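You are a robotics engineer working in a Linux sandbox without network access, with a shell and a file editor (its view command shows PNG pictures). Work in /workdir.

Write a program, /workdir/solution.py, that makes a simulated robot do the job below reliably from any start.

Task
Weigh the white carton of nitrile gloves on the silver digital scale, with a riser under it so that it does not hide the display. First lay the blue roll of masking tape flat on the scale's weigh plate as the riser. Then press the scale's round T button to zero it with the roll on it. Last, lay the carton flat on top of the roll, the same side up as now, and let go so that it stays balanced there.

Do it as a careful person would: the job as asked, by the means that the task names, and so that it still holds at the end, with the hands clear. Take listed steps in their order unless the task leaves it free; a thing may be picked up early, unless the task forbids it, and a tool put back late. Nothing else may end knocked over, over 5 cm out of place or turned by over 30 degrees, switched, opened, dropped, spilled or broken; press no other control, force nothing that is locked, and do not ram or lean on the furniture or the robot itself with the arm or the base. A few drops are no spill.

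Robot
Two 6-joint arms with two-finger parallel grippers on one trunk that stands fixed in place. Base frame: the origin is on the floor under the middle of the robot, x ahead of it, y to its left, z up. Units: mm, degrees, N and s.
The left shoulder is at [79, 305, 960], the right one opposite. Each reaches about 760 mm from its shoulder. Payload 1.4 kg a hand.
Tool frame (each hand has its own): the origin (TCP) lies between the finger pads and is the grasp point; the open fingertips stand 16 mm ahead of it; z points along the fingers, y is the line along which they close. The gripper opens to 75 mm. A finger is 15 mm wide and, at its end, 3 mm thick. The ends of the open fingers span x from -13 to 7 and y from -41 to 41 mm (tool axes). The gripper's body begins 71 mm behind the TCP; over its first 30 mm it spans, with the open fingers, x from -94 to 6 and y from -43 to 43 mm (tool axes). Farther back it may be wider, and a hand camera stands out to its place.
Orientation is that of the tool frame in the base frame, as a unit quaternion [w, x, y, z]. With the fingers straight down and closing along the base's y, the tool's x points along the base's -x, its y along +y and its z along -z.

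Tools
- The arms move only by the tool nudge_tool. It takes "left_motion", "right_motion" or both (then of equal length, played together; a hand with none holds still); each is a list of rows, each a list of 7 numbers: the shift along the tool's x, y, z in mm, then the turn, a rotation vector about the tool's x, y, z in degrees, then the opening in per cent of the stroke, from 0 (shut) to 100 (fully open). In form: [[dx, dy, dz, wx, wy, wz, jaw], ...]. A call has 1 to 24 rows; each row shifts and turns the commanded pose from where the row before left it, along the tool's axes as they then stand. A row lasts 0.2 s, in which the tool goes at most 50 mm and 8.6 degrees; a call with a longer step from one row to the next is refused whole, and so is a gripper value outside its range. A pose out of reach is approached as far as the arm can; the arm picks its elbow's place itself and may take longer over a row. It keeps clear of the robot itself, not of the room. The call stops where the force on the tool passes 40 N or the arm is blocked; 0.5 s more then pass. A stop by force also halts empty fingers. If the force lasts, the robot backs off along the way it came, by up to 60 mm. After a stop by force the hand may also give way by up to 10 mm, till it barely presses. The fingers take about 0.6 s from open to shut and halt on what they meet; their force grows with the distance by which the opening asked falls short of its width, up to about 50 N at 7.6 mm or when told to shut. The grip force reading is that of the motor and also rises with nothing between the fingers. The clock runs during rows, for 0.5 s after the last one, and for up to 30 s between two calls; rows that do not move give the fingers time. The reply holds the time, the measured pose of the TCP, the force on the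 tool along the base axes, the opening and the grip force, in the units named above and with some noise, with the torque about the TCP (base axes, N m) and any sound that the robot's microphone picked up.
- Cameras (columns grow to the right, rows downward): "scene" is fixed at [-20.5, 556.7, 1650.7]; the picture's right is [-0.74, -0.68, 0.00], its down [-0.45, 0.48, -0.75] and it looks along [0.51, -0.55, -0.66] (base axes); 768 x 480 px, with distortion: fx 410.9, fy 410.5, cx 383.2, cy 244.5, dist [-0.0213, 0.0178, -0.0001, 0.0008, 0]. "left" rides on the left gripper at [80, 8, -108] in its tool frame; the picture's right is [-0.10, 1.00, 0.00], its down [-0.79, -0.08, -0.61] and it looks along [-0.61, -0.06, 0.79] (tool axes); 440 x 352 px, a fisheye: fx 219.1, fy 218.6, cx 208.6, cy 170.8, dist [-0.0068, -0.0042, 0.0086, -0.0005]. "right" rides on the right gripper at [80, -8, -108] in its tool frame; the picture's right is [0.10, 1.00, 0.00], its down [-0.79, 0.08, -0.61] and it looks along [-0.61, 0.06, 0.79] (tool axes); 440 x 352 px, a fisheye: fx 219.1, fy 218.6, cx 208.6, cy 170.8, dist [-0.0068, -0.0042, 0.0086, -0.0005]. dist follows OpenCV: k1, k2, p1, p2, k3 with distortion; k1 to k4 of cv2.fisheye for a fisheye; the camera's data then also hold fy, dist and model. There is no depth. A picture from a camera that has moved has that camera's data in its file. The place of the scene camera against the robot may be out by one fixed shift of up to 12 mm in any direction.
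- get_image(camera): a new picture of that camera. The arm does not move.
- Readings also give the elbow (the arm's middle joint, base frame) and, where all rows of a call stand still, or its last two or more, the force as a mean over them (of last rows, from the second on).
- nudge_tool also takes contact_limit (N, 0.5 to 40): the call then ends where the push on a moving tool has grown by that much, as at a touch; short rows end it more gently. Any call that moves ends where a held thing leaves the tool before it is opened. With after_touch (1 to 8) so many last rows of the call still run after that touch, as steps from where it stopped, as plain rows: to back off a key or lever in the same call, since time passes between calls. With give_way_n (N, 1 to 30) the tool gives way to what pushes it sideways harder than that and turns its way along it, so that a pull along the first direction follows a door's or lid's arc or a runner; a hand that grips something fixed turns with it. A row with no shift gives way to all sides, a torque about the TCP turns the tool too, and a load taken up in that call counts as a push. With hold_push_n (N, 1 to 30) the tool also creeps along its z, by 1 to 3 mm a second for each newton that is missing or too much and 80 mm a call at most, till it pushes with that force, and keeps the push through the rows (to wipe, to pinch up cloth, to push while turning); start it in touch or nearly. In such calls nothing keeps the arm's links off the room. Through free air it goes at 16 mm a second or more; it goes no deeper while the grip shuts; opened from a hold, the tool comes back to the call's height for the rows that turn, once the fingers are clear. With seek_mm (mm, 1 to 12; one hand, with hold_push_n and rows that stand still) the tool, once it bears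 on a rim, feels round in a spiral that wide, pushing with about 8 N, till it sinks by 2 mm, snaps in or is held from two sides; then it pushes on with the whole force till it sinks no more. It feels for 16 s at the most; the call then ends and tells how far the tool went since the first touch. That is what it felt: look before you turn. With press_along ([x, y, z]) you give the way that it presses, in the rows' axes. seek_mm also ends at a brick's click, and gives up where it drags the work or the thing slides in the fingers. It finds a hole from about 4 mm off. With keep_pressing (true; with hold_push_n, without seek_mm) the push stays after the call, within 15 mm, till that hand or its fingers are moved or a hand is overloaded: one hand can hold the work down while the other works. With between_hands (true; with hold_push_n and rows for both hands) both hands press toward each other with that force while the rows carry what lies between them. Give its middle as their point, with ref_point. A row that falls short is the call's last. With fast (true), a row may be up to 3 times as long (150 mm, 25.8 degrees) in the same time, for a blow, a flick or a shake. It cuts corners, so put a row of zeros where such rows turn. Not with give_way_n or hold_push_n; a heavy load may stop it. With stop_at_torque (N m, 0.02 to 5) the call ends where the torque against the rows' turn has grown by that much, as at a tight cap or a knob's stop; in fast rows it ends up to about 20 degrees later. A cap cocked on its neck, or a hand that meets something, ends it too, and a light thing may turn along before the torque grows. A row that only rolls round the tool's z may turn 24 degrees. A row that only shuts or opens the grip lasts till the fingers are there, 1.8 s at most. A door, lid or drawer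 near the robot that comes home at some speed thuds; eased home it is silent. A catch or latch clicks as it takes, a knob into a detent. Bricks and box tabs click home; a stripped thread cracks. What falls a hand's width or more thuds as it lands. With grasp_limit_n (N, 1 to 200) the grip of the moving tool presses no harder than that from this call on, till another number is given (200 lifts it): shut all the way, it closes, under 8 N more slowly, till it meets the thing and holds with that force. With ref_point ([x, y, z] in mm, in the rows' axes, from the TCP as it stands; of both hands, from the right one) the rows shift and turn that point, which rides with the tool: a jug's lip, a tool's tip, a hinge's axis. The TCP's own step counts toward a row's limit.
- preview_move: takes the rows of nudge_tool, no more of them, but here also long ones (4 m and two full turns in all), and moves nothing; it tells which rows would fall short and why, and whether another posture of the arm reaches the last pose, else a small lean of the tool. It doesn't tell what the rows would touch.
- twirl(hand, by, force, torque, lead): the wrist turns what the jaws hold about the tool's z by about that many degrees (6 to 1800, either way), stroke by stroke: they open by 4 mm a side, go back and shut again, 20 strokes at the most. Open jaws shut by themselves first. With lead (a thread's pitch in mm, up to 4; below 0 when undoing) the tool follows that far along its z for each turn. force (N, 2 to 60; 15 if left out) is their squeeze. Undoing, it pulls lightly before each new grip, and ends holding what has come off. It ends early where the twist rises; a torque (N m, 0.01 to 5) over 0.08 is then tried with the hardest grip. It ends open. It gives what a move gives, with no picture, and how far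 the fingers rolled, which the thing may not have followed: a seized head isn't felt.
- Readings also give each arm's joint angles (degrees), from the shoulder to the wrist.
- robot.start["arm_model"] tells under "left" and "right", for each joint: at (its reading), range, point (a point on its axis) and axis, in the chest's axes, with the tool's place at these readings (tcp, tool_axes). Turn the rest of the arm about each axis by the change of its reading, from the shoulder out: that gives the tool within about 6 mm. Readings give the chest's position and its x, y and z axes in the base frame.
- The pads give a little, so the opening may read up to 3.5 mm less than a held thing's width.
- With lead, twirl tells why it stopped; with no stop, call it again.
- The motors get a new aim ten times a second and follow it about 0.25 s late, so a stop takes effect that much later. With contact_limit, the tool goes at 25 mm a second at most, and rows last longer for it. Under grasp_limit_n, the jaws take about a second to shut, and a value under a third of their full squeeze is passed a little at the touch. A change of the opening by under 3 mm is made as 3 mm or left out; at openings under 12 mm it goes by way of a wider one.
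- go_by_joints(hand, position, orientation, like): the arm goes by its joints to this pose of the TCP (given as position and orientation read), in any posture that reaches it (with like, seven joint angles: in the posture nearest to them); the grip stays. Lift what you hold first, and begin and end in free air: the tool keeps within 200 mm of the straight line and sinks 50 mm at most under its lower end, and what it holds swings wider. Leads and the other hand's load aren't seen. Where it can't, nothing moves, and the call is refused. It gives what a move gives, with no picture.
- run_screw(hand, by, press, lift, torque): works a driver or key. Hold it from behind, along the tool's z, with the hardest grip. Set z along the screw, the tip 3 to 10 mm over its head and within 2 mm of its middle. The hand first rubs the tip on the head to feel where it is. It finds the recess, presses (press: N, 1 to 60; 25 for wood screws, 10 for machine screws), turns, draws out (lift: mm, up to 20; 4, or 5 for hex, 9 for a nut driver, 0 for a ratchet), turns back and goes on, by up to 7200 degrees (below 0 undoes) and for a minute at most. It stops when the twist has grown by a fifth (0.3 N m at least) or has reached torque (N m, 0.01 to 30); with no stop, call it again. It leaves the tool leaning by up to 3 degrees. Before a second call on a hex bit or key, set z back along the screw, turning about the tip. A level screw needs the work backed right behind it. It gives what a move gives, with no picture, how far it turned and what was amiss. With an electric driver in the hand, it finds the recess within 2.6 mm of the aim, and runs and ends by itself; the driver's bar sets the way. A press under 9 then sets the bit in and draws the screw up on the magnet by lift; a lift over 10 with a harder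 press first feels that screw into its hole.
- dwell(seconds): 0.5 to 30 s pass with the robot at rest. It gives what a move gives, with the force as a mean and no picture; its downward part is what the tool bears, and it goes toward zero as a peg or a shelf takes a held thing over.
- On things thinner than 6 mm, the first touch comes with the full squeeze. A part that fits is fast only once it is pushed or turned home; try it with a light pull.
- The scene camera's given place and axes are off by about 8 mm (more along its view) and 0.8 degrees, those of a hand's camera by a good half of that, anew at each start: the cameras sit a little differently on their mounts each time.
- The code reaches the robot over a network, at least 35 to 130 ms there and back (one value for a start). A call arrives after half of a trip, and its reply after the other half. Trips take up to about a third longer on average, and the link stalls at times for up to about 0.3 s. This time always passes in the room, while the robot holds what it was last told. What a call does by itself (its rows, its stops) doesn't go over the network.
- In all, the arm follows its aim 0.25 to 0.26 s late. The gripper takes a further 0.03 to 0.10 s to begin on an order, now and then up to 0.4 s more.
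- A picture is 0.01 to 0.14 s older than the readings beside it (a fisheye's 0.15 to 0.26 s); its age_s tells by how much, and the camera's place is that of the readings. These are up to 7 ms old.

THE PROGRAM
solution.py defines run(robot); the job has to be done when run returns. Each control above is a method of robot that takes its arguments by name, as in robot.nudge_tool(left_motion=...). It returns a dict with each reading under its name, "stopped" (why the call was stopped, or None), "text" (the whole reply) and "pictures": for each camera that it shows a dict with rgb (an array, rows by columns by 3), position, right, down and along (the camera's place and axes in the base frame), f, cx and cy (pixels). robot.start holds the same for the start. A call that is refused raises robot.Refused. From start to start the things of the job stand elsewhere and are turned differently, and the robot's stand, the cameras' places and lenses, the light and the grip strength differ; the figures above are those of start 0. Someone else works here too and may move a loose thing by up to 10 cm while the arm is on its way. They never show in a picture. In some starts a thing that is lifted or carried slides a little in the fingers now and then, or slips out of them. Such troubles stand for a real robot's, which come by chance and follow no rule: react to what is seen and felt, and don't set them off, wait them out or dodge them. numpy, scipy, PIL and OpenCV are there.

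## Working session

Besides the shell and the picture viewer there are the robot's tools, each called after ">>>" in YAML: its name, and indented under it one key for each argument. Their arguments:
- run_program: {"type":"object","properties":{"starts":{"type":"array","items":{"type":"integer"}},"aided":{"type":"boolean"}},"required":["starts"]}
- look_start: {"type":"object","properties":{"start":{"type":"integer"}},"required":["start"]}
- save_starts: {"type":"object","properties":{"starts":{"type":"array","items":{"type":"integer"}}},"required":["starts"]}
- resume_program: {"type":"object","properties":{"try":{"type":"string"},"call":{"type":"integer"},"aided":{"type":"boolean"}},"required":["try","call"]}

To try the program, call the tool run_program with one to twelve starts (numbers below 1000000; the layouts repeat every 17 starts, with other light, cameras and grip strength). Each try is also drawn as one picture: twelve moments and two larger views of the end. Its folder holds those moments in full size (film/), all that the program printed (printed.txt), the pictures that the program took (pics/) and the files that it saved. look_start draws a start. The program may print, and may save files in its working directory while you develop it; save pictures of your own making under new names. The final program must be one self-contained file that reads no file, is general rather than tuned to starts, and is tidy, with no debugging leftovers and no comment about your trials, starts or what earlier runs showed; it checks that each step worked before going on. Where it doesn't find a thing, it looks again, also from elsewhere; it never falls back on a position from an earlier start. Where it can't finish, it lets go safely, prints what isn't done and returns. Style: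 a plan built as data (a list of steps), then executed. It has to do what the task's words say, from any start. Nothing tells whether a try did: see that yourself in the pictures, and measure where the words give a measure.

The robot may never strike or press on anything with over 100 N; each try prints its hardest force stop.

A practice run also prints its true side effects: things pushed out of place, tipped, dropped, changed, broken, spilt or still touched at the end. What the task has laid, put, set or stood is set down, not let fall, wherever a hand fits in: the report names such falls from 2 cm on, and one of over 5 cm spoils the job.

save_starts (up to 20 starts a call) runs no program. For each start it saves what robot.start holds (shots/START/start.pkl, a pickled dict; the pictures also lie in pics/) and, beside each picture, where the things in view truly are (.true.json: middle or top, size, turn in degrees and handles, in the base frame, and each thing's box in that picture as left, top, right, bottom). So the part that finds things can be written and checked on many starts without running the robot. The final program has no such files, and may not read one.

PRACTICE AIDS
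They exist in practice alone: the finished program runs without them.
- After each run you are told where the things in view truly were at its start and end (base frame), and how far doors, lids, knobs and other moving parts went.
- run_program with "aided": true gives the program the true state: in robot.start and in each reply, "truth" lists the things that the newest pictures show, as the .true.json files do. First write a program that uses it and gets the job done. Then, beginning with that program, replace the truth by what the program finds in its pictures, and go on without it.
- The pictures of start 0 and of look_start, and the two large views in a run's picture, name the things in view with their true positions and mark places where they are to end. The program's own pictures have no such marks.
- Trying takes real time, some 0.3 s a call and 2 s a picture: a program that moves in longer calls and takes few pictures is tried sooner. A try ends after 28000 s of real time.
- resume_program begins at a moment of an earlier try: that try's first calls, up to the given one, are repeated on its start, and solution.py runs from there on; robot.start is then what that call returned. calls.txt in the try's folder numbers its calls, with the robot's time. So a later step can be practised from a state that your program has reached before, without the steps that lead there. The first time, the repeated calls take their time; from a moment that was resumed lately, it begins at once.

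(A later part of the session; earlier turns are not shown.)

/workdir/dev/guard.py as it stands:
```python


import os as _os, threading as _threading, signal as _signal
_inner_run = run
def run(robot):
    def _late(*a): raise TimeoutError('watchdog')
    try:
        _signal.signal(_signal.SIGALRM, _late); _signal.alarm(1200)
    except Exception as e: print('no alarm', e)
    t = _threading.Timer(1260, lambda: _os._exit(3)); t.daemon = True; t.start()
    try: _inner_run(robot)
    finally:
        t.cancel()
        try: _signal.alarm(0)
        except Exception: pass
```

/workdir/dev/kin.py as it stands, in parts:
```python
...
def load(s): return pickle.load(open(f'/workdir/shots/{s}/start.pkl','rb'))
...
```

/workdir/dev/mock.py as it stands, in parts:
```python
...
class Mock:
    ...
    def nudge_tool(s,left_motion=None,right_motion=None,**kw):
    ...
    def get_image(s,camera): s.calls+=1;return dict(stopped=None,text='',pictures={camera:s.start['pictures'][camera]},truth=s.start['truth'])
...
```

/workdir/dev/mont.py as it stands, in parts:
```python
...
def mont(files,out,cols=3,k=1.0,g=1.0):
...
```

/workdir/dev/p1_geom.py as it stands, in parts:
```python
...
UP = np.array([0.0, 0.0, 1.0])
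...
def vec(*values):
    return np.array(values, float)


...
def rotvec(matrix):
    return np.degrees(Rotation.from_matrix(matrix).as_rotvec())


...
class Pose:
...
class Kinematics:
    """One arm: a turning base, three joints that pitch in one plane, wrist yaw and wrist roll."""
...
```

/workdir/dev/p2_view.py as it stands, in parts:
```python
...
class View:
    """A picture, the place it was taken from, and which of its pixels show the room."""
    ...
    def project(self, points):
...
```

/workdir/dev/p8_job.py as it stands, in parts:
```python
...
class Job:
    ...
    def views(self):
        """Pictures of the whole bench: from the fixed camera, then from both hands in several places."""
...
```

```bash
cd /workdir; cut -c1-150 runs/010_start1/printed.txt | head -150; ls runs/010_start1 runs/010_start1/pics | head -30
```

```text
   step raise the hands over the bench
 t2 l -> [295.0, 377.0, 1010.0] err [0.4, -0.5, -0.8] [0.1, -0.2, 0.1] sl7 F [-3.0, -2.0, -2.0] w 75.0  
 t6 l -> [301.0, 397.0, 1130.0] err [-0.1, 0.4, 4.5] [0.1, -0.7, 0.1] sl13 F [0.0, -0.0, 0.0] w 75.0  
   fingers left [-5.3, 0.62, 4.38] 1.0
 t8 r -> [293.0, -377.0, 1010.0] err [-1.2, 0.5, -0.2] [-0.0, 0.1, -0.1] sl6 F [-3.0, 1.0, -2.0] w 75.0  
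 t11 r -> [301.0, -397.0, 1130.0] err [-0.0, 0.5, 2.5] [0.2, -0.7, -0.1] sl13 F [0.0, 1.0, -1.0] w 75.0  
   fingers right [-3.04, -1.92, 0.93] 0.77
   step find the scale, the roll and the carton
   found scale [597.4, 140.8, 970.5] [0.4, -0.0, 0.2] q0.84
   found roll [496.7, 424.7, 951.8] [0.8, -0.3, -0.0] q1.00
   found carton [595.8, -153.9, 1107.3] [-0.0, -0.2, -0.4] q0.94
   step lay the roll on the weigh plate
 grip 48.0 47.9 0.0
   take RollTake(side=1, tilt=35, yaw=15.937307972802625, lean=0)
 t16 l -> [410.0, 440.0, 1061.0] err [-1.8, -0.6, -5.1] [-0.0, 1.1, -0.2] sl33 F [-1.0, -1.0, 2.0] w 47.9  
  look #0
   found roll [490.0, 408.8, 945.5] [0.9, -2.1, -0.0] q1.00
   learn miss [-5.5, -0.9, 2.1] off [0.0, 0.0, 0.1, 1.8, -0.0, 0.1]
 t18 l -> [447.0, 442.0, 1003.0] err [0.1, -0.9, -0.3] [-0.0, 0.1, -0.2] sl48 F [0.0, 0.0, 1.0] w 47.9  
  look #1
   found roll [480.2, 402.7, 940.5] [0.1, -0.3, -0.0] q0.98
   learn miss [-0.5, -0.1, 0.3] off [0.0, 0.1, 0.1, 2.0, -0.0, 0.1]
 t19 l -> [446.0, 440.0, 1003.0] err [0.4, 0.7, -0.5] [-0.2, 0.2, 0.3] sl48 F [3.0, 2.0, 2.0] w 47.9  
  look #2
   found roll [479.6, 402.3, 940.6] [0.0, -0.2, -0.0] q0.98
   learn miss [-0.6, -0.0, 0.2] off [0.0, 0.1, 0.1, 2.1, 0.0, 0.1]
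 t22 l -> [466.0, 447.0, 961.0] err [0.4, 1.0, 1.1] [0.3, -0.1, -0.3] sl56 F [-0.0, -0.0, 3.0] w 47.9  
  look #3
   found roll [479.1, 402.6, 939.7] [-0.1, 0.0, 0.0] q0.93
   learn miss [0.3, 0.1, -0.0] off [0.0, 0.0, 0.1, 2.0, 0.0, 0.0]
 grip 0 17.1 55.2
 t25 l -> [446.0, 440.0, 1003.0] err [-3.4, 0.3, -3.5] [-0.9, 0.5, 0.5] sl48 F [0.0, -0.0, -4.0] w 17.1  
  look #4
   held roll [457.0, 395.3, 979.7] moved [1.6, 0.5, 0.4] [-0.8, -0.3, 0.0] q1.00 w 17.1
 t29 l -> [569.0, 226.0, 1007.0] err [-0.8, -0.1, 2.0] [0.7, 0.1, -0.4] sl37 F [-7.0, 1.0, -4.0] w 17.1  
  look #5
   held roll [555.9, 181.1, 987.6] moved [-0.2, 0.3, 0.1] [0.1, 0.1, 0.0] q0.98 w 17.1
   found scale NONE
 t30 l -> [569.0, 226.0, 1024.0] err [0.1, 0.8, -1.2] [-0.1, -0.2, 0.3] sl30 F [-5.0, 0.0, -4.0] w 17.1  
  look #6
   held roll [557.6, 181.4, 1001.9] moved [-0.0, 0.0, -0.0] [0.0, 0.0, 0.0] q0.92 w 17.1
   found scale NONE
 t32 l -> [539.0, 186.0, 1049.0] err [-1.1, 0.3, -2.0] [0.5, 0.5, -0.1] sl30 F [-2.0, 1.0, -4.0] w 17.1  
  look #7
   held roll [525.7, 140.9, 1025.8] moved [-0.3, -0.1, 0.1] [-0.2, 0.2, 0.0] q0.90 w 17.1
   found scale [581.7, 120.9, 957.9] [-0.8, -0.1, 0.2] q0.55
   learn miss [0.1, 0.8, 0.1] off [0.0, -0.0, 0.1, 2.2, 0.3, -0.2]
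 t34 l -> [587.0, 169.0, 999.0] err [2.7, -1.5, 6.6] [-0.3, -1.2, -0.3] sl21 F [2.0, 0.0, 1.0] w 17.1  
  look #8
   held roll [576.6, 122.9, 984.5] moved [0.2, 0.0, -0.0] [0.1, -0.1, 0.0] q0.89 w 17.1
 t35 l -> [592.0, 168.0, 989.0] err [-3.7, 0.4, -4.8] [0.1, 0.9, 0.3] sl22 F [-5.0, 2.0, -2.0] w 17.1  
 t36 l -> [592.0, 168.0, 989.0] err [1.8, -1.4, 2.1] [0.2, -0.1, -0.8] sl22 F [-2.0, 1.0, -3.0] w 17.1  
 t38 l -> [592.0, 168.0, 989.0] err [0.1, -0.9, -7.6] [0.1, 0.4, 0.7] sl22 F [6.0, -1.0, 2.0] w 17.1  
 t38 l -> [592.0, 168.0, 989.0] err [-0.2, 1.0, 8.0] [-0.2, -0.4, -0.6] sl22 F [7.0, -3.0, -0.0] w 17.1  
 t41 l -> [595.0, 167.0, 975.0] err [0.3, -0.3, 4.7] [-0.3, -0.4, 0.4] sl26 F [-2.0, 1.0, 3.0] w 17.1  
 grip 48.0 48.2 0.1
 t44 l -> [576.0, 172.0, 1019.0] err [0.9, -0.9, -1.3] [0.0, -0.0, -0.1] sl23 F [2.0, 1.0, -2.0] w 48.2  
 t46 l -> [468.0, 161.0, 1093.0] err [-2.6, 1.8, -3.2] [0.2, 0.6, 0.1] sl15 F [1.0, 1.0, -3.0] w 48.2  
  look #9
   found scale [579.4, 123.2, 956.9] [-0.2, 1.3, -0.5] q0.76
   learn miss [1.1, 0.2, -1.3] off [0.0, -0.0, 0.0, 1.9, 0.5, -0.1]
  look #10
   found roll [584.4, 122.7, 958.8] [-0.1, -0.6, -0.0] q1.00
   learn miss [-0.8, 0.1, 0.6] off [0.0, -0.0, 0.1, 2.0, 0.5, -0.1]
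   offset [1.6, -0.86, -1.7] 47.25
   step zero the scale with its T button
 grip 0 0.0 42.1
 t50 l -> [433.0, 94.0, 1050.0] err [2.1, -2.0, 0.8] [-0.5, -0.1, 0.1] sl19 F [2.0, -0.0, 3.0] w 0.0  
  look #11
   found scale [583.0, 122.0, 957.2] [-0.1, 0.1, 0.2] q0.46
   learn miss [0.8, 0.1, -0.1] off [-0.0, -0.1, 0.0, 2.0, 0.6, -0.1]
 t52 l -> [479.0, 67.0, 1006.0] err [0.7, 1.5, 7.4] [0.2, -1.2, -0.4] sl23 F [-5.0, 3.0, -3.0] w 0.0  
 t53 l -> [479.0, 67.0, 1006.0] err [-2.0, -2.2, -4.2] [-0.2, 0.7, -0.3] sl23 F [-1.0, 0.0, -0.0] w 0.0  
 t54 l -> [479.0, 67.0, 1006.0] err [0.4, 3.7, 2.8] [0.5, -0.0, -0.1] sl23 F [-2.0, -0.0, -4.0] w 0.0  
 t55 l -> [479.0, 67.0, 1006.0] err [-0.4, -2.0, -3.1] [-0.5, 0.1, 0.7] sl23 F [-3.0, 2.0, -2.0] w 0.0  
  look #12
   found scale [582.8, 122.4, 958.9] [-0.1, -0.4, 0.4] q0.47
   learn miss [-0.9, 0.1, 0.4] off [-0.0, -0.0, 0.0, 2.1, 0.5, -0.1]
 t56 l -> [478.0, 67.0, 992.0] err [0.1, -0.5, -1.8] [0.8, 0.3, -0.5] sl27 F [6.0, -4.0, 2.0] w 0.0  
  look #13
   found scale [582.3, 121.8, 961.8] [-0.8, -1.4, -0.8] q0.39
   learn miss [-3.8, 0.8, 1.4] off [-0.0, 0.0, 0.2, 2.6, 0.4, -0.3]
 t58 l -> [475.0, 69.0, 988.0] err [0.9, 1.3, 0.2] [-0.4, 0.5, 0.3] sl29 F [5.0, -3.0, 2.0] w 0.0  
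 t62 l -> [475.0, 69.0, 973.0] err [0.5, -0.1, 4.8] [0.2, -0.9, -0.5] sl33 F [5.0, -2.0, 3.0] w 0.0  
   SOUND heard click
  look #14
 t64 l -> [475.0, 69.0, 1004.0] err [0.5, -0.3, 1.0] [-0.8, -0.3, 0.4] sl25 F [-6.0, 3.0, -3.0] w 0.0  
 t66 l -> [431.0, 94.0, 1049.0] err [0.0, -0.6, -3.2] [0.7, 0.5, -0.5] sl20 F [5.0, -2.0, 2.0] w 0.0  
  look #15
   found scale [579.9, 124.0, 954.1] [0.1, 0.7, 0.1] q0.45
   learn miss [3.9, -0.1, -0.7] off [-0.0, 0.0, -0.1, 2.4, 0.5, -0.3]
  look #16
   width 29.25
   step lay the carton on the roll
 grip 75.0 75.0 0.1
 t71 l -> [287.0, 174.0, 1130.0] err [-2.1, -0.3, 1.0] [-0.4, 0.1, 0.3] sl16 F [2.0, -2.0, 3.0] w 75.0  
 t79 l -> [434.0, -20.0, 1098.0] err [0.6, -0.2, -1.5] [0.7, -0.2, 0.1] sl28 F [1.0, 1.0, 1.0] w 75.0  
  look #17
   found carton [596.4, -174.5, 1105.2] [-0.8, 0.5, 0.8] q0.99
   learn miss [-7.2, 0.8, -0.5] off [-0.0, 0.1, 0.1, 2.7, 0.2, -0.9]
 t81 l -> [481.0, -44.0, 1099.0] err [-0.6, 0.4, 5.1] [-0.6, -0.3, -0.4] sl27 F [-4.0, 2.0, -0.0] w 75.0  
  look #18
   found carton [595.3, -170.1, 1098.3] [-0.0, 0.5, 1.7] q0.98
   learn miss [-0.3, 0.0, -0.5] off [-0.0, 0.2, 0.2, 2.6, 0.2, -0.9]
 t82 l -> [479.0, -41.0, 1098.0] err [0.8, 0.6, -3.6] [0.5, 0.2, 0.4] sl27 F [4.0, -2.0, 0.0] w 75.0  
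 t85 l -> [571.0, -38.0, 1098.0] err [1.0, -0.5, 4.3] [-0.5, -0.0, -0.4] sl27 F [-4.0, 2.0, -0.0] w 75.0  
 t86 l -> [571.0, -38.0, 1098.0] err [-0.6, -1.1, -1.4] [0.4, -0.2, 0.2] sl27 F [1.0, 0.0, 1.0] w 75.0  
  look #19
   found carton [592.8, -170.0, 1097.6] [-0.2, 0.6, 4.2] q0.97
   learn miss [0.4, 0.2, -0.6] off [-0.0, 0.2, 0.2, 2.5, 0.1, -1.2]
 t88 l -> [563.0, -39.0, 1098.0] err [1.0, -2.0, -10.7] [0.2, 1.0, 0.0] sl27 F [5.0, -2.0, -1.0] w 75.0  
 t88 l -> [563.0, -39.0, 1098.0] err [-0.2, 2.1, 5.5] [0.4, -0.5, 0.1] sl27 F [0.0, 0.0, -2.0] w 75.0  
 t89 l -> [563.0, -39.0, 1098.0] err [-3.5, -1.8, 4.1] [-0.9, -0.0, -0.7] sl27 F [0.0, -0.0, 1.0] w 75.0  
 t90 l -> [563.0, -39.0, 1098.0] err [1.8, 3.5, -1.1] [0.9, 0.1, 0.6] sl27 F [-5.0, 2.0, -1.0] w 75.0  
  look #20
   found carton [595.7, -166.8, 1098.1] [-0.0, 0.3, 4.7] q0.97
   learn miss [-0.1, 0.0, -0.3] off [-0.0, 0.2, 0.2, 2.4, 0.1, -1.2]
 t93 l -> [582.0, -59.0, 1098.0] err [0.5, -0.8, 3.6] [-0.8, -0.1, -0.1] sl27 F [-4.0, 4.0, -1.0] w 75.0  
 t94 l -> [582.0, -59.0, 1098.0] err [-0.1, -1.3, -4.8] [0.6, -0.0, -0.0] sl27 F [0.0, 1.0, 2.0] w 75.0  
 t96 l -> [582.0, -59.0, 1098.0] err [0.2, 0.4, -2.9] [-0.4, 0.5, -0.3] sl27 F [2.0, -2.0, -3.0] w 75.0  
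 t96 l -> [582.0, -59.0, 1098.0] err [0.0, -0.2, -0.5] [0.5, -0.2, 0.3] sl27 F [0.0, 1.0, -2.0] w 75.0  
  look #21
   found carton [591.6, -167.0, 1100.2] [0.5, -0.9, 5.9] q0.94
   learn miss [-2.2, -0.6, 0.8] off [-0.0, 0.3, 0.2, 2.5, 0.2, -0.9]
 t98 l -> [576.0, -59.0, 1098.0] err [-0.0, -0.5, 1.5] [-0.4, 0.0, -0.4] sl27 F [5.0, -2.0, -0.0] w 75.0  
  look #22
   found carton [593.5, -165.1, 1098.3] [0.6, -0.4, 7.5] q0.93
   learn miss [-0.3, -0.7, 0.4] off [-0.0, 0.4, 0.2, 2.5, 0.3, -0.7]
 t100 l -> [584.0, -68.0, 1098.0] err [0.9, 1.8, 2.3] [0.4, -0.5, 0.1] sl27 F [-4.0, 4.0, -2.0] w 75.0  
 t101 l -> [584.0, -68.0, 1098.0] err [0.7, 0.4, 2.4] [-0.3, -0.1, 0.6] sl27 F [-4.0, 4.0, -1.0] w 75.0  
  look #23
   found carton [593.5, -166.4, 1097.4] [0.1, -0.1, 6.4] q0.92
   learn miss [0.6, -0.1, 0.1] off [-0.0, 0.4, 0.2, 2.5, 0.3, -0.7]
 grip 0 64.1 55.0
 t104 l -> [584.0, -68.0, 1123.0] err [1.3, -1.8, -15.8] [1.6, 1.2, -0.2] sl27 F [-0.0, 0.0, -4.0] w 64.1  
 t106 l -> [584.0, -68.0, 1123.0] err [1.0, -1.0, -14.4] [1.6, 1.4, -0.0] sl27 F [3.0, -2.0, -4.0] w 64.1  
 t107 l -> [584.0, -68.0, 1123.0] err [-0.2, -0.2, -12.7] [1.8, 1.8, 0.1] sl27 F [3.0, -1.0, -5.0] w 64.1  
 t109 l -> [584.0, -68.0, 1123.0] err [-0.3, -0.1, -15.3] [2.2, 1.9, 0.0] sl27 F [0.0, 1.0, -1.0] w 64.1 stopped in row 4 (left hand): the arm was blo
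Trouble with 'lay the carton on the roll': the left arm was stopped: stopped in row 4 (left hand): the arm was blocked; the commanded pose is now the 
Not done: lay the carton on the roll; take the hands clear.
runs/010_start1:
calls.txt
film
film.png
pics
printed.txt
solution.py
views.pkl

runs/010_start1/pics:
000_left.json
000_left.png
000_right.json
000_right.png
000_scene.json
000_scene.png
004_left.json
004_left.png
008_right.json
008_right.png
009_scene.json
009_scene.png
012_left.json
012_left.png
015_left.json
015_left.png
017_left.json
017_left.png
019_left.json
019_left.png
```

View /workdir/runs/010_start1/film.png

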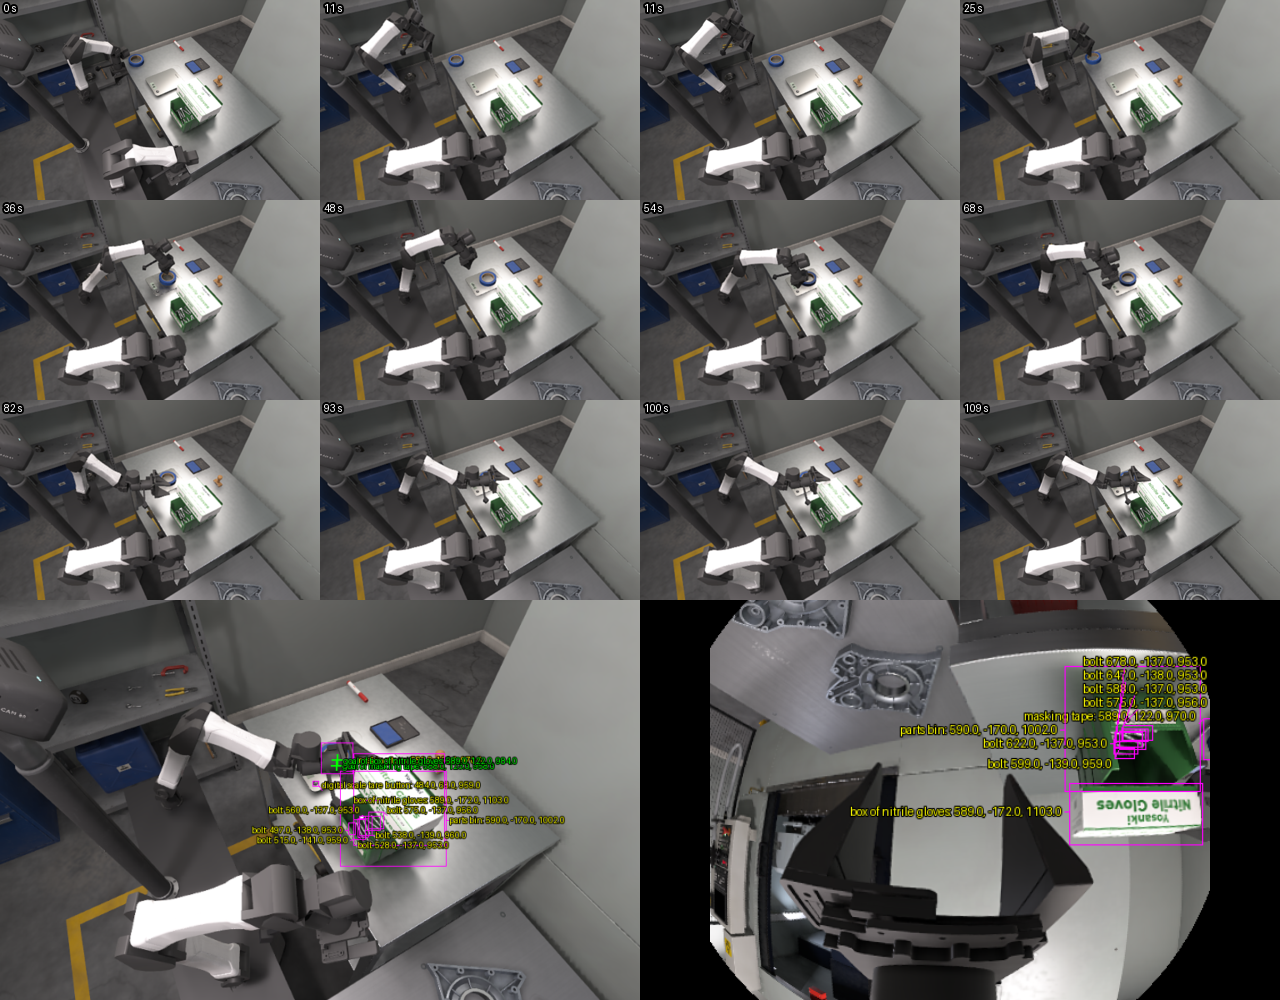

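```bash
cd /workdir; tail -8 runs/010_start1/calls.txt | cut -c1-400; echo; cut -c1-150 runs/010_start5/printed.txt | sed -n 8,75p
```

```text
78 100.0 s nudge_tool
79 100.9 s nudge_tool
80 101.0 s get_image
81 102.8 s nudge_tool
82 104.4 s nudge_tool
83 105.8 s nudge_tool
84 107.1 s nudge_tool
85 109.0 s nudge_tool

   step find the scale, the roll and the carton
   found scale [496.6, 7.1, 943.7] [-0.7, 1.1, 0.6] q0.84
   found roll [475.5, 215.5, 924.0] [-0.1, -0.1, 0.0] q0.91
   found carton [580.6, -259.0, 1075.4] [-0.3, -0.1, -0.1] q0.92
   step lay the roll on the weigh plate
 grip 48.0 47.9 0.0
   take RollTake(side=1, tilt=35, yaw=-11.494612143293896, lean=0)
 t17 l -> [405.0, 269.0, 1061.0] err [-0.6, -2.4, -5.7] [-0.3, 0.8, -0.7] sl33 F [1.0, 1.0, 3.0] w 47.9  
  look #0
   found roll [500.2, 195.8, 947.4] [-1.9, -2.9, -0.0] q1.00
   learn miss [-7.4, 1.9, 2.9] off [0.0, -0.1, -0.2, 2.4, 1.0, -0.5]
 t19 l -> [475.0, 251.0, 1003.0] err [2.0, -0.5, 1.9] [0.2, -0.4, 0.4] sl48 F [-0.0, 0.0, 1.0] w 47.9  
  look #1
   found roll [486.4, 201.4, 941.8] [-0.9, -0.4, -0.0] q1.00
   learn miss [-1.8, 0.9, 0.4] off [-0.0, 0.1, -0.3, 2.8, 1.4, -1.0]
 t21 l -> [473.0, 252.0, 1003.0] err [-2.6, 1.1, -3.3] [-0.3, 0.7, 0.2] sl48 F [8.0, -1.0, 3.0] w 47.9  
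 t22 l -> [473.0, 252.0, 1003.0] err [1.2, 0.4, 1.4] [0.4, -0.4, -0.5] sl48 F [0.0, 0.0, -2.0] w 47.9  
  look #2
   found roll [486.0, 203.7, 940.7] [-0.2, -0.2, -0.0] q1.00
   learn miss [-0.7, 0.2, 0.2] off [0.0, 0.2, -0.3, 2.8, 1.5, -1.0]
 t24 l -> [495.0, 250.0, 961.0] err [-1.3, -1.5, 1.5] [-0.2, 0.3, 0.1] sl57 F [-1.0, 0.0, 2.0] w 47.9  
  look #3
   found roll [485.1, 202.6, 939.9] [0.1, 0.4, 0.0] q0.99
   learn miss [0.1, -0.1, -0.4] off [0.0, 0.2, -0.3, 2.7, 1.5, -1.0]
 grip 0 17.1 57.7
 t27 l -> [473.0, 253.0, 1003.0] err [-2.6, 1.7, -2.8] [0.4, 0.9, -0.3] sl48 F [-1.0, 1.0, -4.0] w 17.1  
  look #4
   held roll [462.4, 208.6, 978.1] moved [1.7, 0.2, -1.2] [0.0, 0.1, 0.0] q1.00 w 17.1
 t31 l -> [481.0, 46.0, 1008.0] err [1.6, 1.5, 1.6] [0.6, -0.5, 0.3] sl42 F [-5.0, 3.0, -4.0] w 17.1  
  look #5
   held roll [458.7, 8.1, 987.0] moved [0.1, -0.2, 0.1] [-0.3, -0.1, 0.0] q0.86 w 17.1
   found scale NONE
 t32 l -> [481.0, 46.0, 1025.0] err [-0.5, -0.9, 1.7] [-0.5, -0.1, -0.1] sl37 F [-5.0, 4.0, -4.0] w 17.1  
  look #6
   held roll [456.1, 5.5, 1004.9] moved [0.0, -0.1, -0.0] [-0.0, 0.0, 0.0] q0.87 w 17.1
   found scale NONE
 t34 l -> [481.0, 86.0, 1050.0] err [2.0, 1.6, -3.1] [0.4, 0.3, -0.1] sl32 F [-0.0, -1.0, -3.0] w 17.1  
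  look #7
   held roll [458.0, 48.4, 1024.7] moved [-0.0, -0.0, 0.0] [0.0, 0.0, 0.0] q0.87 w 17.1
   found scale NONE
Trouble with 'lay the roll on the weigh plate': the scale is not in sight.
   step lay the roll on the weigh plate
 grip 48.0 47.9 0.0
   take RollTake(side=1, tilt=35, yaw=-12.913067128569285, lean=0)
 t38 l -> [417.0, 258.0, 1061.0] err [1.1, 0.0, -1.3] [-0.5, -0.1, 0.9] sl36 F [3.0, -1.0, 3.0] w 47.9  
  look #8
   found roll [465.6, 48.0, 956.1] [-0.1, 0.1, 0.0] q0.98
   learn miss [1.9, 0.1, -0.1] off [0.0, 0.1, -0.4, 2.6, 1.4, -1.0]
 t41 l -> [457.0, 103.0, 1021.0] err [-1.9, -3.4, 2.6] [-0.5, -0.8, -0.6] sl42 F [-2.0, 2.0, -1.0] w 47.9  
 t42 l -> [457.0, 103.0, 1021.0] err [-0.3, 2.3, -0.9] [0.1, 0.5, 0.1] sl42 F [-4.0, 2.0, -3.0] w 47.9  
  look #9
   found roll [463.4, 47.0, 960.8] [-1.2, -0.1, -0.0] q1.00
   learn miss [-2.8, 1.2, 0.1] off [0.0, 0.4, -0.5, 2.9, 1.8, -1.5]
 t43 l -> [454.0, 105.0, 1021.0] err [-1.6, -2.3, -4.0] [0.1, 0.5, -0.2] sl42 F [4.0, -2.0, 2.0] w 47.9  
 t44 l -> [454.0, 105.0, 1021.0] err [-0.4, 1.4, 2.9] [0.2, -0.3, -0.5] sl42 F [1.0, -2.0, -1.0] w 47.9  
 t45 l -> [454.0, 105.0, 1021.0] err [0.5, -3.3, 0.9] [-0.8, -0.4, 0.4] sl42 F [-2.0, 2.0, 0.0] w 47.9  
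 t46 l -> [454.0, 105.0, 1021.0] err [-0.2, 1.2, -0.5] [0.4, 0.5, -0.3] sl42 F [-4.0, 1.0, -2.0] w 47.9  
  look #10
   found roll [462.6, 49.8, 958.1] [-0.3, 0.0, 0.0] q1.00
   learn miss [-0.1, 0.3, -0.0] off [0.0, 0.4, -0.5, 3.0, 1.9, -1.6]
 t49 l -> [473.0, 96.0, 979.0] err [0.3, 0.9, 0.2] [0.1, 0.4, 0.4] sl50 F [-1.0, 0.0, 1.0] w 47.9  
  look #11
   found roll [462.4, 48.6, 958.0] [0.2, 0.0, 0.0] q1.00
   learn miss [-0.0, -0.2, -0.0] off [0.0, 0.4, -0.5, 2.9, 1.8, -1.5]
 grip 0 17.9 57.7
 t52 l -> [453.0, 106.0, 1021.0] err [-3.7, -0.3, -2.4] [0.9, 1.0, -0.8] sl42 F [-1.0, 0.0, -2.0] w 17.9  
  look #12
   held roll [441.3, 59.5, 997.4] moved [3.0, -0.7, 0.2] [-0.3, 0.0, 0.0] q0.98 w 17.9
```

```bash
cd /workdir/dev; cat vt.py mont.py mock.py; cat kin.py | head -40
```

```text
"""vision test helpers"""
import pickle,glob,sys,time
src=''.join(open(f).read() for f in sorted(glob.glob('/workdir/dev/p[1-7]_*.py')))
exec(compile(src,'parts','exec'))
from mont import mont
from kin import load,truth
def logs(pat):
    out=[]
    for f in sorted(glob.glob(f'/workdir/runs/{pat}/log.pkl')):
        for r in pickle.load(open(f,'rb')): r['run']=f.split('/')[-2];out.append(r)
    return out
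def hand_of(r):
    h=r['cam'];st=r['state'];o=st[h+'_orientation'];return Pose(vec(*st[h+'_position']),Rotation.from_quat([*o[1:],o[0]]).as_matrix())
def view_of(r,mask=True):
    pic=r['pictures'][r['cam']]
    if r['cam']=='scene': return View(pic,camera_pose(pic),(18,1))
    v=View(pic,camera_pose(pic),(12,3.5));H=hand_of(r);w=r['state'][r['cam']+'_gripper_width']
    if mask:
        for side in(-1,1): v.hide(H(finger(np.vstack([FINGER_BACK,FINGER_PAD,[[7,0,16],[7,0,-65]]]),side,w)),7)
        v.clear[245:]=0
    return v
def tr(r): return {t['name']:t for t in r['truth']}
def scenes():
    return [dict(cam='scene',run=str(s),tag='start',pictures=load(s)['pictures'],truth=list(truth(s).values())) for s in range(57)]
def overlay(r,v,lines,k=2):
    im=cv2.resize(r['pictures'][r['cam']]['rgb'],None,fx=k,fy=k,interpolation=cv2.INTER_CUBIC)
    for L in lines:
        for u in (v.project(L)+.5)*k-.5: cv2.circle(im,tuple(int(x) for x in np.round(np.clip(u,-999,9999))),1,(255,0,0),-1)
    cv2.putText(im,r['run']+' '+r['tag'],(5,20),0,.6,(255,255,0),2)
    return im
import sys
from PIL import Image, ImageDraw
import numpy as np, os
def mont(files,out,cols=3,k=1.0,g=1.0):
    ims=[]
    for f in files:
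        im=Image.open(f).convert('RGB') if isinstance(f,str) else Image.fromarray(f)
        if g!=1: im=Image.fromarray((255*(np.asarray(im)/255.)**g).astype('uint8'))
        im=im.resize((int(im.width*k),int(im.height*k)),Image.LANCZOS)
        if isinstance(f,str): ImageDraw.Draw(im).text((2,2),os.path.basename(f),fill='yellow')
        ims.append(im)
    w=max(i.width for i in ims);h=max(i.height for i in ims)
    W=Image.new('RGB',(w*cols,h*((len(ims)+cols-1)//cols)))
    for i,im in enumerate(ims): W.paste(im,((i%cols)*w,(i//cols)*h))
    W.save(out)
if __name__=='__main__':
    mont(sys.argv[4:],'/workdir/pics/z.png',int(sys.argv[1]),float(sys.argv[2]),float(sys.argv[3]))
"""Dry run: ideal arms, start pictures only. Catches crashes and endless loops."""
import sys,pickle,json,copy,importlib.util,os,time
sys.path.insert(0,'/workdir/dev')
from p1_geom import *
class Refused(Exception): pass
class Mock:
    Refused=Refused
    def __init__(s,n):
        s.start=pickle.load(open(f'/workdir/shots/{n}/start.pkl','rb'));s.calls=0
        s.start['truth']=json.load(open(f'/workdir/shots/{n}/pics/000_scene.true.json'))['things']
        s.st={k:v for k,v in s.start.items() if k not in('pictures','arm_model')};s.k={h:Kinematics(s.start,h) for h in('left','right')}
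    def nudge_tool(s,left_motion=None,right_motion=None,**kw):
        s.calls+=1
        for h,rows in(('left',left_motion),('right',right_motion)):
            if rows is None: continue
            assert 1<=len(rows)<=24;json.dumps(rows)
            q=s.st[h+'_orientation'];P=Pose(vec(*s.st[h+'_position']),Rotation.from_quat([*q[1:],q[0]]).as_matrix());worst=99
            for r in rows:
                assert np.linalg.norm(r[:3])<=50 and np.linalg.norm(r[3:6])<=8.6 and 0<=r[6]<=100,r
                P=P@Pose(vec(*r[:3]),rot(r[3:6]));worst=min(worst,s.k[h].inverse(P)[1])
            if worst<0: print('MOCK: out of reach',h,P.p.round(),round(worst,1))
            q=Rotation.from_matrix(P.R).as_quat();s.st[h+'_position']=list(P.p);s.st[h+'_orientation']=[q[3],*q[:3]];s.st[h+'_gripper_width']=rows[-1][6]*.75
            s.st[h+'_joint angles']=list(np.insert(s.k[h].inverse(P)[0],2,0));s.st['t']+=.5+.2*len(rows)
        return dict(s.st,pictures={})
    def dwell(s,seconds): return dict(s.st,pictures={})
    def get_image(s,camera): s.calls+=1;return dict(stopped=None,text='',pictures={camera:s.start['pictures'][camera]},truth=s.start['truth'])
if __name__=='__main__':
    os.chdir('/tmp')
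    for n in sys.argv[1:]:
        sp=importlib.util.spec_from_file_location('sol','/workdir/solution.py');m=importlib.util.module_from_spec(sp);sys.modules['sol']=m;sp.loader.exec_module(m)
        r=Mock(int(n));t=time.time();m.run(r);print('MOCK done',n,r.calls,'calls %.1fs'%(time.time()-t))
import numpy as np, pickle, json
from scipy.spatial.transform import Rotation as Rot
IDX=[0,1,3,4,5,6]
class Kin:
    def __init__(s,start,hand):
        m=start['arm_model'][hand]
        c=np.array(start['chest position']);A=np.array(start['chest axes']).T
        s.q0=np.array(m['at'])[IDX]; s.rng=np.array(m['range'])[IDX]
        s.p=np.array(m['point'])[IDX]@A.T+c; s.a=np.array(m['axis'])[IDX]@A.T
        s.a/=np.linalg.norm(s.a,axis=1)[:,None]
        s.t0=A@np.array(m['tcp'])+c; s.R0=Rot.from_matrix(A@np.array(m['tool_axes']).T).as_matrix()
    def fk(s,q,full=False):
        R=np.eye(3);t=np.zeros(3);P=[];A=[]
        for i in range(6):
            P.append(R@s.p[i]+t);A.append(R@s.a[i])
            th=np.radians(q[i]-s.q0[i]);k=s.a[i]
            K=np.array([[0,-k[2],k[1]],[k[2],0,-k[0]],[-k[1],k[0],0]])
            Ri=np.eye(3)+np.sin(th)*K+(1-np.cos(th))*K@K
            t=t+R@(s.p[i]-Ri@s.p[i]);R=R@Ri
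        if full: return R@s.t0+t,R@s.R0,np.array(P),np.array(A)
        return R@s.t0+t,R@s.R0
    def ik(s,p,R,q=None,it=60,margin=0):
        q=s.q0.copy() if q is None else np.array(q,float)
        for _ in range(it):
            t,Rc,P,A=s.fk(q,True)
            e=np.r_[p-t,200*Rot.from_matrix(R@Rc.T).as_rotvec()]
            if np.linalg.norm(e)<0.2:break
            J=np.r_[np.cross(A,t-P).T,200*A.T]
            dq=np.degrees(np.linalg.solve(J.T@J+100*np.eye(6),J.T@e))
            dq*=min(1,20/np.abs(dq).max())
            q=np.clip(q+dq,s.rng[:,0]+margin,s.rng[:,1]-margin)
        return q,np.linalg.norm(e)
def load(s): return pickle.load(open(f'/workdir/shots/{s}/start.pkl','rb'))
def truth(s):
    t=json.load(open(f'/workdir/shots/{s}/pics/000_scene.true.json'))['things']
    return {x['name']:x for x in t}
def down_pose(az,tilt):
    # fingers tilted from straight down toward azimuth az; closing axis level
    R0=np.diag([-1.,1,-1])
    return Rot.from_euler('z',az,degrees=True).as_matrix()@Rot.from_euler('y',-tilt,degrees=True).as_matrix()@R0
```

```bash
cd /workdir/dev; cat > x1.py <<'EOF'

def run(robot):
    r = robot.start
    print(r["text"][:1500])
    K = Kinematics(r, "left") if "arm_model" in r else None
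    print(list(r.keys()))
    def pose(r):
        w, x, y, z = r["left_orientation"]; return Pose(vec(*r["left_position"]), Rotation.from_quat([x, y, z, w]).as_matrix())
    P0 = pose(r); up = P0.R.T @ UP
    def go(dz, n, tag):
        rows = [[*map(float, up * dz / n), 0, 0, 0, 0]] * n
        r = robot.nudge_tool(left_motion=rows)
        P = pose(r)
        print(tag, "dz", dz, n, "->", (P.p - P0.p).round(1), rotvec(P.R @ P0.R.T).round(1), r["left_contact_force"], r["left_wrist_torque"], r["left_joint angles"], r["stopped"], [k for k in r if not k.startswith(("left_", "right_", "chest"))])
        return r
    print(robot.preview_move(left_motion=[[0,0,0,0,0,0,0]])["text"])
    go(0, 2, "still")
    go(10, 3, "a"); go(0, 2, "still"); go(10, 3, "b"); go(0, 2, "still"); r = go(10, 3, "c"); print(r["text"][:1500]); go(0, 2, "still")
    print(robot.preview_move(left_motion=[[0,0,0,0,0,0,0]])["text"])
    go(10, 3, "d"); go(0, 2, "still"); go(10, 3, "e"); go(0, 2, "still"); go(30, 3, "f"); go(0, 2, "still"); go(0, 2, "still")
    robot.get_image(camera="left"); robot.get_image(camera="scene"); robot.get_image(camera="right")
    go(5, 2, "g"); go(5, 2, "g"); go(5, 2, "g"); go(-5, 2, "g"); go(-5, 2, "g"); go(-5, 2, "g"); go(-5, 2, "g")
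EOF
cat p1_geom.py x1.py guard.py > ../solution.py
```

```text
(no output)
```

>>> resume_program:
  try: "010_start1"
  call: 81

```text
start 1: the program ran to its end; ended at 124 s after 26 calls; force stops 0; side effects: glove box is still touched; picture: runs/011_start1/film.png
truly, at the start (base frame, mm): masking tape middle [487.0, 403.0, 952.0], turned -7.0 degrees; digital scale pan top [588.0, 123.0, 958.0], turned -90.0 degrees; digital scale tare button middle [484.0, 68.0, 959.0], slid to -0.0 (shut 0.0, open 2.0); box of nitrile gloves middle [590.0, -170.0, 1098.0], turned -90.0 degrees; bolt middle [502.0, -203.0, 953.0], turned 75.0 degrees; bolt middle [516.0, -203.0, 958.0], turned 82.0 degrees; bolt middle [529.0, -203.0, 953.0], turned 95.0 degrees; bolt middle [537.0, -199.0, 961.0], turned 78.0 degrees; bolt middle [562.0, -202.0, 953.0], turned 66.0 degrees; bolt middle [497.0, -138.0, 953.0], turned -109.0 degrees; bolt middle [572.0, -205.0, 958.0], turned 86.0 degrees; bolt middle [516.0, -141.0, 960.0], turned -96.0 degrees; bolt middle [528.0, -137.0, 953.0], turned -94.0 degrees; bolt middle [538.0, -138.0, 960.0], turned -97.0 degrees; raw timing cover middle [228.0, -684.0, 735.0], turned -93.0 degrees; bolt middle [560.0, -137.0, 953.0], turned -70.0 degrees
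truly, at the end (base frame, mm): masking tape middle [589.0, 122.0, 970.0], turned -39.0 degrees; digital scale pan top [588.0, 123.0, 958.0], turned -90.0 degrees; digital scale tare button middle [484.0, 68.0, 959.0], slid to -0.0 (shut 0.0, open 2.0); box of nitrile gloves middle [596.0, -177.0, 1112.0], turned -91.0 degrees; parts bin middle [590.0, -170.0, 1002.0], turned -90.0 degrees; bolt middle [599.0, -139.0, 959.0], turned -111.0 degrees; bolt middle [575.0, -137.0, 956.0], turned -89.0 degrees; bolt middle [588.0, -137.0, 953.0], turned -104.0 degrees; bolt middle [538.0, -139.0, 960.0], turned -97.0 degrees; bolt middle [622.0, -137.0, 953.0], turned -87.0 degrees; bolt middle [560.0, -137.0, 953.0], turned -70.0 degrees; bolt middle [647.0, -138.0, 953.0], turned -110.0 degrees; bolt middle [515.0, -141.0, 959.0], turned -96.0 degrees; bolt middle [528.0, -137.0, 953.0], turned -95.0 degrees; bolt middle [678.0, -137.0, 953.0], turned -94.0 degrees; bolt middle [497.0, -138.0, 953.0], turned -108.0 degrees
truly, parts that move: digital scale tare button slides from 0 (shut) to 2 (open) mm: -0 at the start, -0 to 1.8 on the way, -0 at the end
t', 't', "left joints allow a turn about the tool's z of", 'pictures']
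still dz 0 2 -> [ 6.  -3.9 13.3] [ 2.3  3.3 -0.1] [-0.1, 0.6, -5.0] [-0.13, -0.21, 0.08] [36.3, 30.7, 0.0, 85.4, -25.0, 109.1, 91.3] None ['stopped', 'text', 't', "left joints allow a turn about the tool's z of", 'pictures']
f dz 30 3 -> [ 8.5 -5.7 24.2] [ 4.9  5.5 -0.2] [-1.2, 2.2, -6.0] [-0.02, -0.15, 0.05] [36.3, 30.6, 0.0, 79.9, -16.4, 109.1, 90.5] None ['stopped', 'text', 't', "left joints allow a turn about the tool's z of", 'pictures']
still dz 0 2 -> [ 8.4 -5.7 24.5] [ 5.   5.4 -0.2] [0.4, 0.2, -6.2] [0.06, -0.16, 0.04] [36.3, 30.6, 0.0, 79.9, -16.4, 109.1, 90.4] None ['stopped', 'text', 't', "left joints allow a turn about the tool's z of", 'pictures']
still dz 0 2 -> [ 8.4 -5.7 24.6] [ 5.   5.4 -0.2] [0.2, 0.3, -5.7] [0.04, -0.16, 0.07] [36.3, 30.6, 0.0, 79.9, -16.4, 109.1, 90.3] None ['stopped', 'text', 't', "left joints allow a turn about the tool's z of", 'pictures']
g dz 5 2 -> [ 8.5 -6.  26.2] [ 5.4  5.7 -0.1] [-0.1, 0.1, -5.9] [0.08, -0.1, 0.02] [36.3, 30.5, 0.0, 79.1, -15.0, 109.1, 90.3] None ['stopped', 'text', 't', "left joints allow a turn about the tool's z of", 'pictures']
g dz 5 2 -> [ 9.2 -5.6 28.2] [ 5.9  6.2 -0.1] [-3.5, 2.1, -8.1] [0.08, -0.2, 0.08] [36.2, 30.5, 0.0, 78.0, -13.4, 109.1, 90.1] None ['stopped', 'text', 't', "left joints allow a turn about the tool's z of", 'pictures']
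g dz 5 2 -> [ 8.6 -5.8 30. ] [ 6.3  6.5 -0.2] [0.7, 0.1, -6.1] [0.12, -0.13, 0.04] [36.3, 30.5, 0.0, 77.3, -12.2, 109.1, 90.0] None ['stopped', 'text', 't', "left joints allow a turn about the tool's z of", 'pictures']
g dz -5 2 -> [ 8.9 -5.4 29.9] [ 6.3  6.5 -0.2] [4.5, -3.3, -2.6] [0.2, -0.04, 0.07] [36.2, 30.5, 0.0, 77.4, -12.2, 109.1, 90.0] None ['stopped', 'text', 't', "left joints allow a turn about the tool's z of", 'pictures']
g dz -5 2 -> [ 8.7 -5.7 29.3] [ 6.1  6.3 -0.2] [5.0, -4.0, -0.3] [0.27, 0.04, 0.02] [36.3, 30.5, 0.0, 77.7, -12.8, 109.1, 89.9] None ['stopped', 'text', 't', "left joints allow a turn about the tool's z of", 'pictures']
g dz -5 2 -> [ 8.1 -6.  27.5] [ 5.8  5.9 -0.2] [5.0, -4.2, -1.4] [0.21, 0.03, 0.02] [36.3, 30.4, 0.0, 78.7, -14.3, 109.1, 89.9] None ['stopped', 'text', 't', "left joints allow a turn about the tool's z of", 'pictures']
g dz -5 2 -> [ 8.3 -5.6 26.1] [ 5.6  5.5 -0.2] [4.3, -3.3, -1.4] [0.18, 0.0, 0.03] [36.3, 30.4, 0.0, 79.5, -15.5, 109.0, 89.9] None ['stopped', 'text', 't', "left joints allow a turn about the tool's z of", 'pictures']
```

```bash
cd /workdir; cut -c1-260 runs/011_start1/printed.txt | sed "s/\['stopped', 'text'.*//" | head -70; ls runs/011_start1/pics | tail -8
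```

```text
t: 102.8
left_position: [582.8, -68.4, 1115.6]
left_orientation: [-0.419, 0.421, -0.547, 0.59]
left_contact_force: [-3.8, 3.6, 0.6]
left_mean force: [-4.13, 3.92, -0.27]
left_wrist_torque: [-0.1, -0.25, -0.04]
left_gripper_width: 64.1
left_finger_force: 54.7
left_joint angles: [36.4, 31.1, 0.0, 92.0, -36.0, 109.3, 91.3]
left_elbow: [185.8, 207.0, 1185.9]
right_position: [301.0, -397.7, 1135.1]
right_orientation: [0.305, 0.186, 0.932, -0.056]
right_contact_force: [-0.5, 0.5, -0.8]
right_mean force: [0.37, 0.01, 0.09]
right_wrist_torque: [0.01, 0.05, 0.02]
right_gripper_width: 75.0
right_finger_force: 0.1
right_joint angles: [-22.4, -16.5, 0.0, 86.0, 74.2, 89.5, 0.2]
right_elbow: [9.0, -279.0, 1213.1]
left joints allow a turn about the tool's z of: [200.0, -20.0]
chest position: [0.0, 0.0, 960.0]
chest axes: [[1.0, 0.0, 0.0], [0.0, 1.0, 0.0], [0.0, 0.0, 1.0]]

every row is in reach
still dz 0 2 -> [0. 0. 0.] [0. 0. 0.] [-4.1, 3.5, 0.1] [-0.05, -0.22, -0.02] [36.4, 31.1, 0.0, 92.0, -36.0, 109.3, 91.3] None 
a dz 10 3 -> [ 1.2 -1.   2.2] [ 0.2  0.5 -0. ] [-3.6, 3.2, -2.0] [-0.1, -0.24, -0.04] [36.4, 31.1, 0.0, 91.0, -34.3, 109.3, 91.3] None 
still dz 0 2 -> [ 1.2 -1.   2.2] [ 0.2  0.5 -0. ] [-3.1, 3.1, -1.3] [-0.13, -0.26, -0.05] [36.4, 31.1, 0.0, 91.0, -34.3, 109.3, 91.3] None 
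b dz 10 3 -> [ 2.9 -2.1  4.9] [ 0.8  1.2 -0. ] [-2.5, 3.2, -4.0] [-0.14, -0.27, -0.09] [36.4, 31.0, 0.0, 89.5, -31.9, 109.3, 91.3] None 
still dz 0 2 -> [ 2.9 -2.1  4.9] [ 0.8  1.2 -0. ] [-2.1, 1.1, -2.5] [-0.11, -0.26, -0.07] [36.4, 31.0, 0.0, 89.5, -31.9, 109.3, 91.3] None 
c dz 10 3 -> [ 5.  -2.4  7.3] [ 1.3  1.9 -0. ] [0.6, 0.1, -2.7] [-0.05, -0.13, 0.06] [36.2, 31.0, 0.0, 88.1, -29.7, 109.1, 91.3] None 
t: 109.3
left_position: [587.8, -70.8, 1122.9]
left_orientation: [-0.415, 0.426, -0.561, 0.577]
left_contact_force: [0.6, 0.1, -2.7]
left_wrist_torque: [-0.05, -0.13, 0.06]
left_gripper_width: 64.1
left_finger_force: 54.9
left_joint angles: [36.2, 31.0, 0.0, 88.1, -29.7, 109.1, 91.3]
left_elbow: [186.0, 208.0, 1186.1]
right_position: [301.1, -397.7, 1135.2]
right_orientation: [0.306, 0.186, 0.932, -0.057]
right_contact_force: [-0.2, -0.5, 0.2]
right_wrist_torque: [-0.01, 0.04, -0.01]
right_gripper_width: 75.0
right_finger_force: 0.0
right_joint angles: [-22.4, -16.5, 0.0, 86.0, 74.2, 89.5, 0.2]
right_elbow: [9.0, -279.0, 1213.1]
left joints allow a turn about the tool's z of: [200.0, -20.0]
chest position: [0.0, 0.0, 960.0]
chest axes: [[1.0, 0.0, 0.0], [0.0, 1.0, 0.0], [0.0, 0.0, 1.0]]
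still dz 0 2 -> [ 4.5 -2.9  7.6] [ 1.3  1.9 -0.1] [-1.5, 0.5, -3.4] [-0.11, -0.26, 0.05] [36.3, 31.0, 0.0, 88.0, -29.6, 109.2, 91.3] None 
every row is in reach
d dz 10 3 -> [ 5.2 -3.7 10.1] [ 1.7  2.5 -0.1] [-4.1, 3.9, -5.3] [-0.11, -0.2, -0.03] [36.3, 30.9, 0.0, 86.9, -27.6, 109.2, 91.3] None 
still dz 0 2 -> [ 5.5 -3.4 10.4] [ 1.8  2.5 -0. ] [-0.1, -0.2, -3.7] [-0.12, -0.22, 0.03] [36.3, 30.9, 0.0, 86.8, -27.4, 109.2, 91.3] None 
e dz 10 3 -> [ 6.  -3.9 13.1] [ 2.3  3.3 -0.1] [-0.3, 0.5, -4.7] [-0.08, -0.19, 0.01] [36.3, 30.7, 0.0, 85.4, -25.0, 109.1, 91.3] None 
still dz 0 2 -> [ 6.  -3.9 13.3] [ 2.3  3.3 -0.1] [-0.1, 0.6, -5.0] [-0.13, -0.21, 0.08] [36.3, 30.7, 0.0, 85.4, -25.0, 109.1, 91.3] None 
f dz 30 3 -> [ 8.5 -5.7 24.2] [ 4.9  5.5 -0.2] [-1.2, 2.2, -6.0] [-0.02, -0.15, 0.05] [36.3, 30.6, 0.0, 79.9, -16.4, 109.1, 90.5] None 
still dz 0 2 -> [ 8.4 -5.7 24.5] [ 5.   5.4 -0.2] [0.4, 0.2, -6.2] [0.06, -0.16, 0.04] [36.3, 30.6, 0.0, 79.9, -16.4, 109.1, 90.4] None 
still dz 0 2 -> [ 8.4 -5.7 24.6] [ 5.   5.4 -0.2] [0.2, 0.3, -5.7] [0.04, -0.16, 0.07] [36.3, 30.6, 0.0, 79.9, -16.4, 109.1, 90.3] None 
g dz 5 2 -> [ 8.5 -6.  26.2] [ 5.4  5.7 -0.1] [-0.1, 0.1, -5.9] [0.08, -0.1, 0.02] [36.3, 30.5, 0.0, 79.1, -15.0, 109.1, 90.3] None 
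g dz 5 2 -> [ 9.2 -5.6 28.2] [ 5.9  6.2 -0.1] [-3.5, 2.1, -8.1] [0.08, -0.2, 0.08] [36.2, 30.5, 0.0, 78.0, -13.4, 109.1, 90.1] None 
g dz 5 2 -> [ 8.6 -5.8 30. ] [ 6.3  6.5 -0.2] [0.7, 0.1, -6.1] [0.12, -0.13, 0.04] [36.3, 30.5, 0.0, 77.3, -12.2, 109.1, 90.0] None 
g dz -5 2 -> [ 8.9 -5.4 29.9] [ 6.3  6.5 -0.2] [4.5, -3.3, -2.6] [0.2, -0.04, 0.07] [36.2, 30.5, 0.0, 77.4, -12.2, 109.1, 90.0] None 
g dz -5 2 -> [ 8.7 -5.7 29.3] [ 6.1  6.3 -0.2] [5.0, -4.0, -0.3] [0.27, 0.04, 0.02] [36.3, 30.5, 0.0, 77.7, -12.8, 109.1, 89.9] None 
g dz -5 2 -> [ 8.1 -6.  27.5] [ 5.8  5.9 -0.2] [5.0, -4.2, -1.4] [0.21, 0.03, 0.02] [36.3, 30.4, 0.0, 78.7, -14.3, 109.1, 89.9] None 
g dz -5 2 -> [ 8.3 -5.6 26.1] [ 5.6  5.5 -0.2] [4.3, -3.3, -1.4] [0.18, 0.0, 0.03] [36.3, 30.4, 0.0, 79.5, -15.5, 109.0, 89.9] None 
118_left.json
118_left.png
119_scene.json
119_scene.png
120_right.json
120_right.png
```

```bash
cd /workdir/dev; cat >> vt.py <<'EOF'
def TRACE(*a): pass
def looks(run):
    return pickle.load(open(glob.glob(f'/workdir/runs/{run}*/views.pkl')[0],'rb'))
def view_at(L):
    v=View(L['picture'],Pose(*L['pose']),L['doubt']);v.clear=np.float32(L['clear']);return v
def shown(L,lines=(),k=2,tag='',flip=True,g=0.8):
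    v=view_at(L);im=(255*(np.asarray(L['picture']['rgb'])/255.)**g).astype('uint8')
    im=cv2.resize(im,None,fx=k,fy=k,interpolation=cv2.INTER_CUBIC)
    for P in lines:
        for u in (v.project(P)+.5)*k-.5: cv2.circle(im,tuple(int(x) for x in np.round(np.clip(u,-999,9999))),1,(255,0,0),-1)
    if flip: im=np.ascontiguousarray(im[::-1,::-1])
    cv2.putText(im,tag,(5,20),0,.6,(255,255,0),2)
    return im
EOF
cat > sv.py <<'EOF'
"""sv.py run cols k idx... : show hand looks (turned upright)"""
from vt import *
Ls=looks(sys.argv[1]);k=float(sys.argv[3])
mont([shown(Ls[int(i)],k=k,tag='#'+i) for i in sys.argv[4:]],'/workdir/pics/z.png',int(sys.argv[2]))
EOF
timeout 100 python3 sv.py 010_start5 3 1.2 0 3 4 5 6 7
```

```text
(no output)
```

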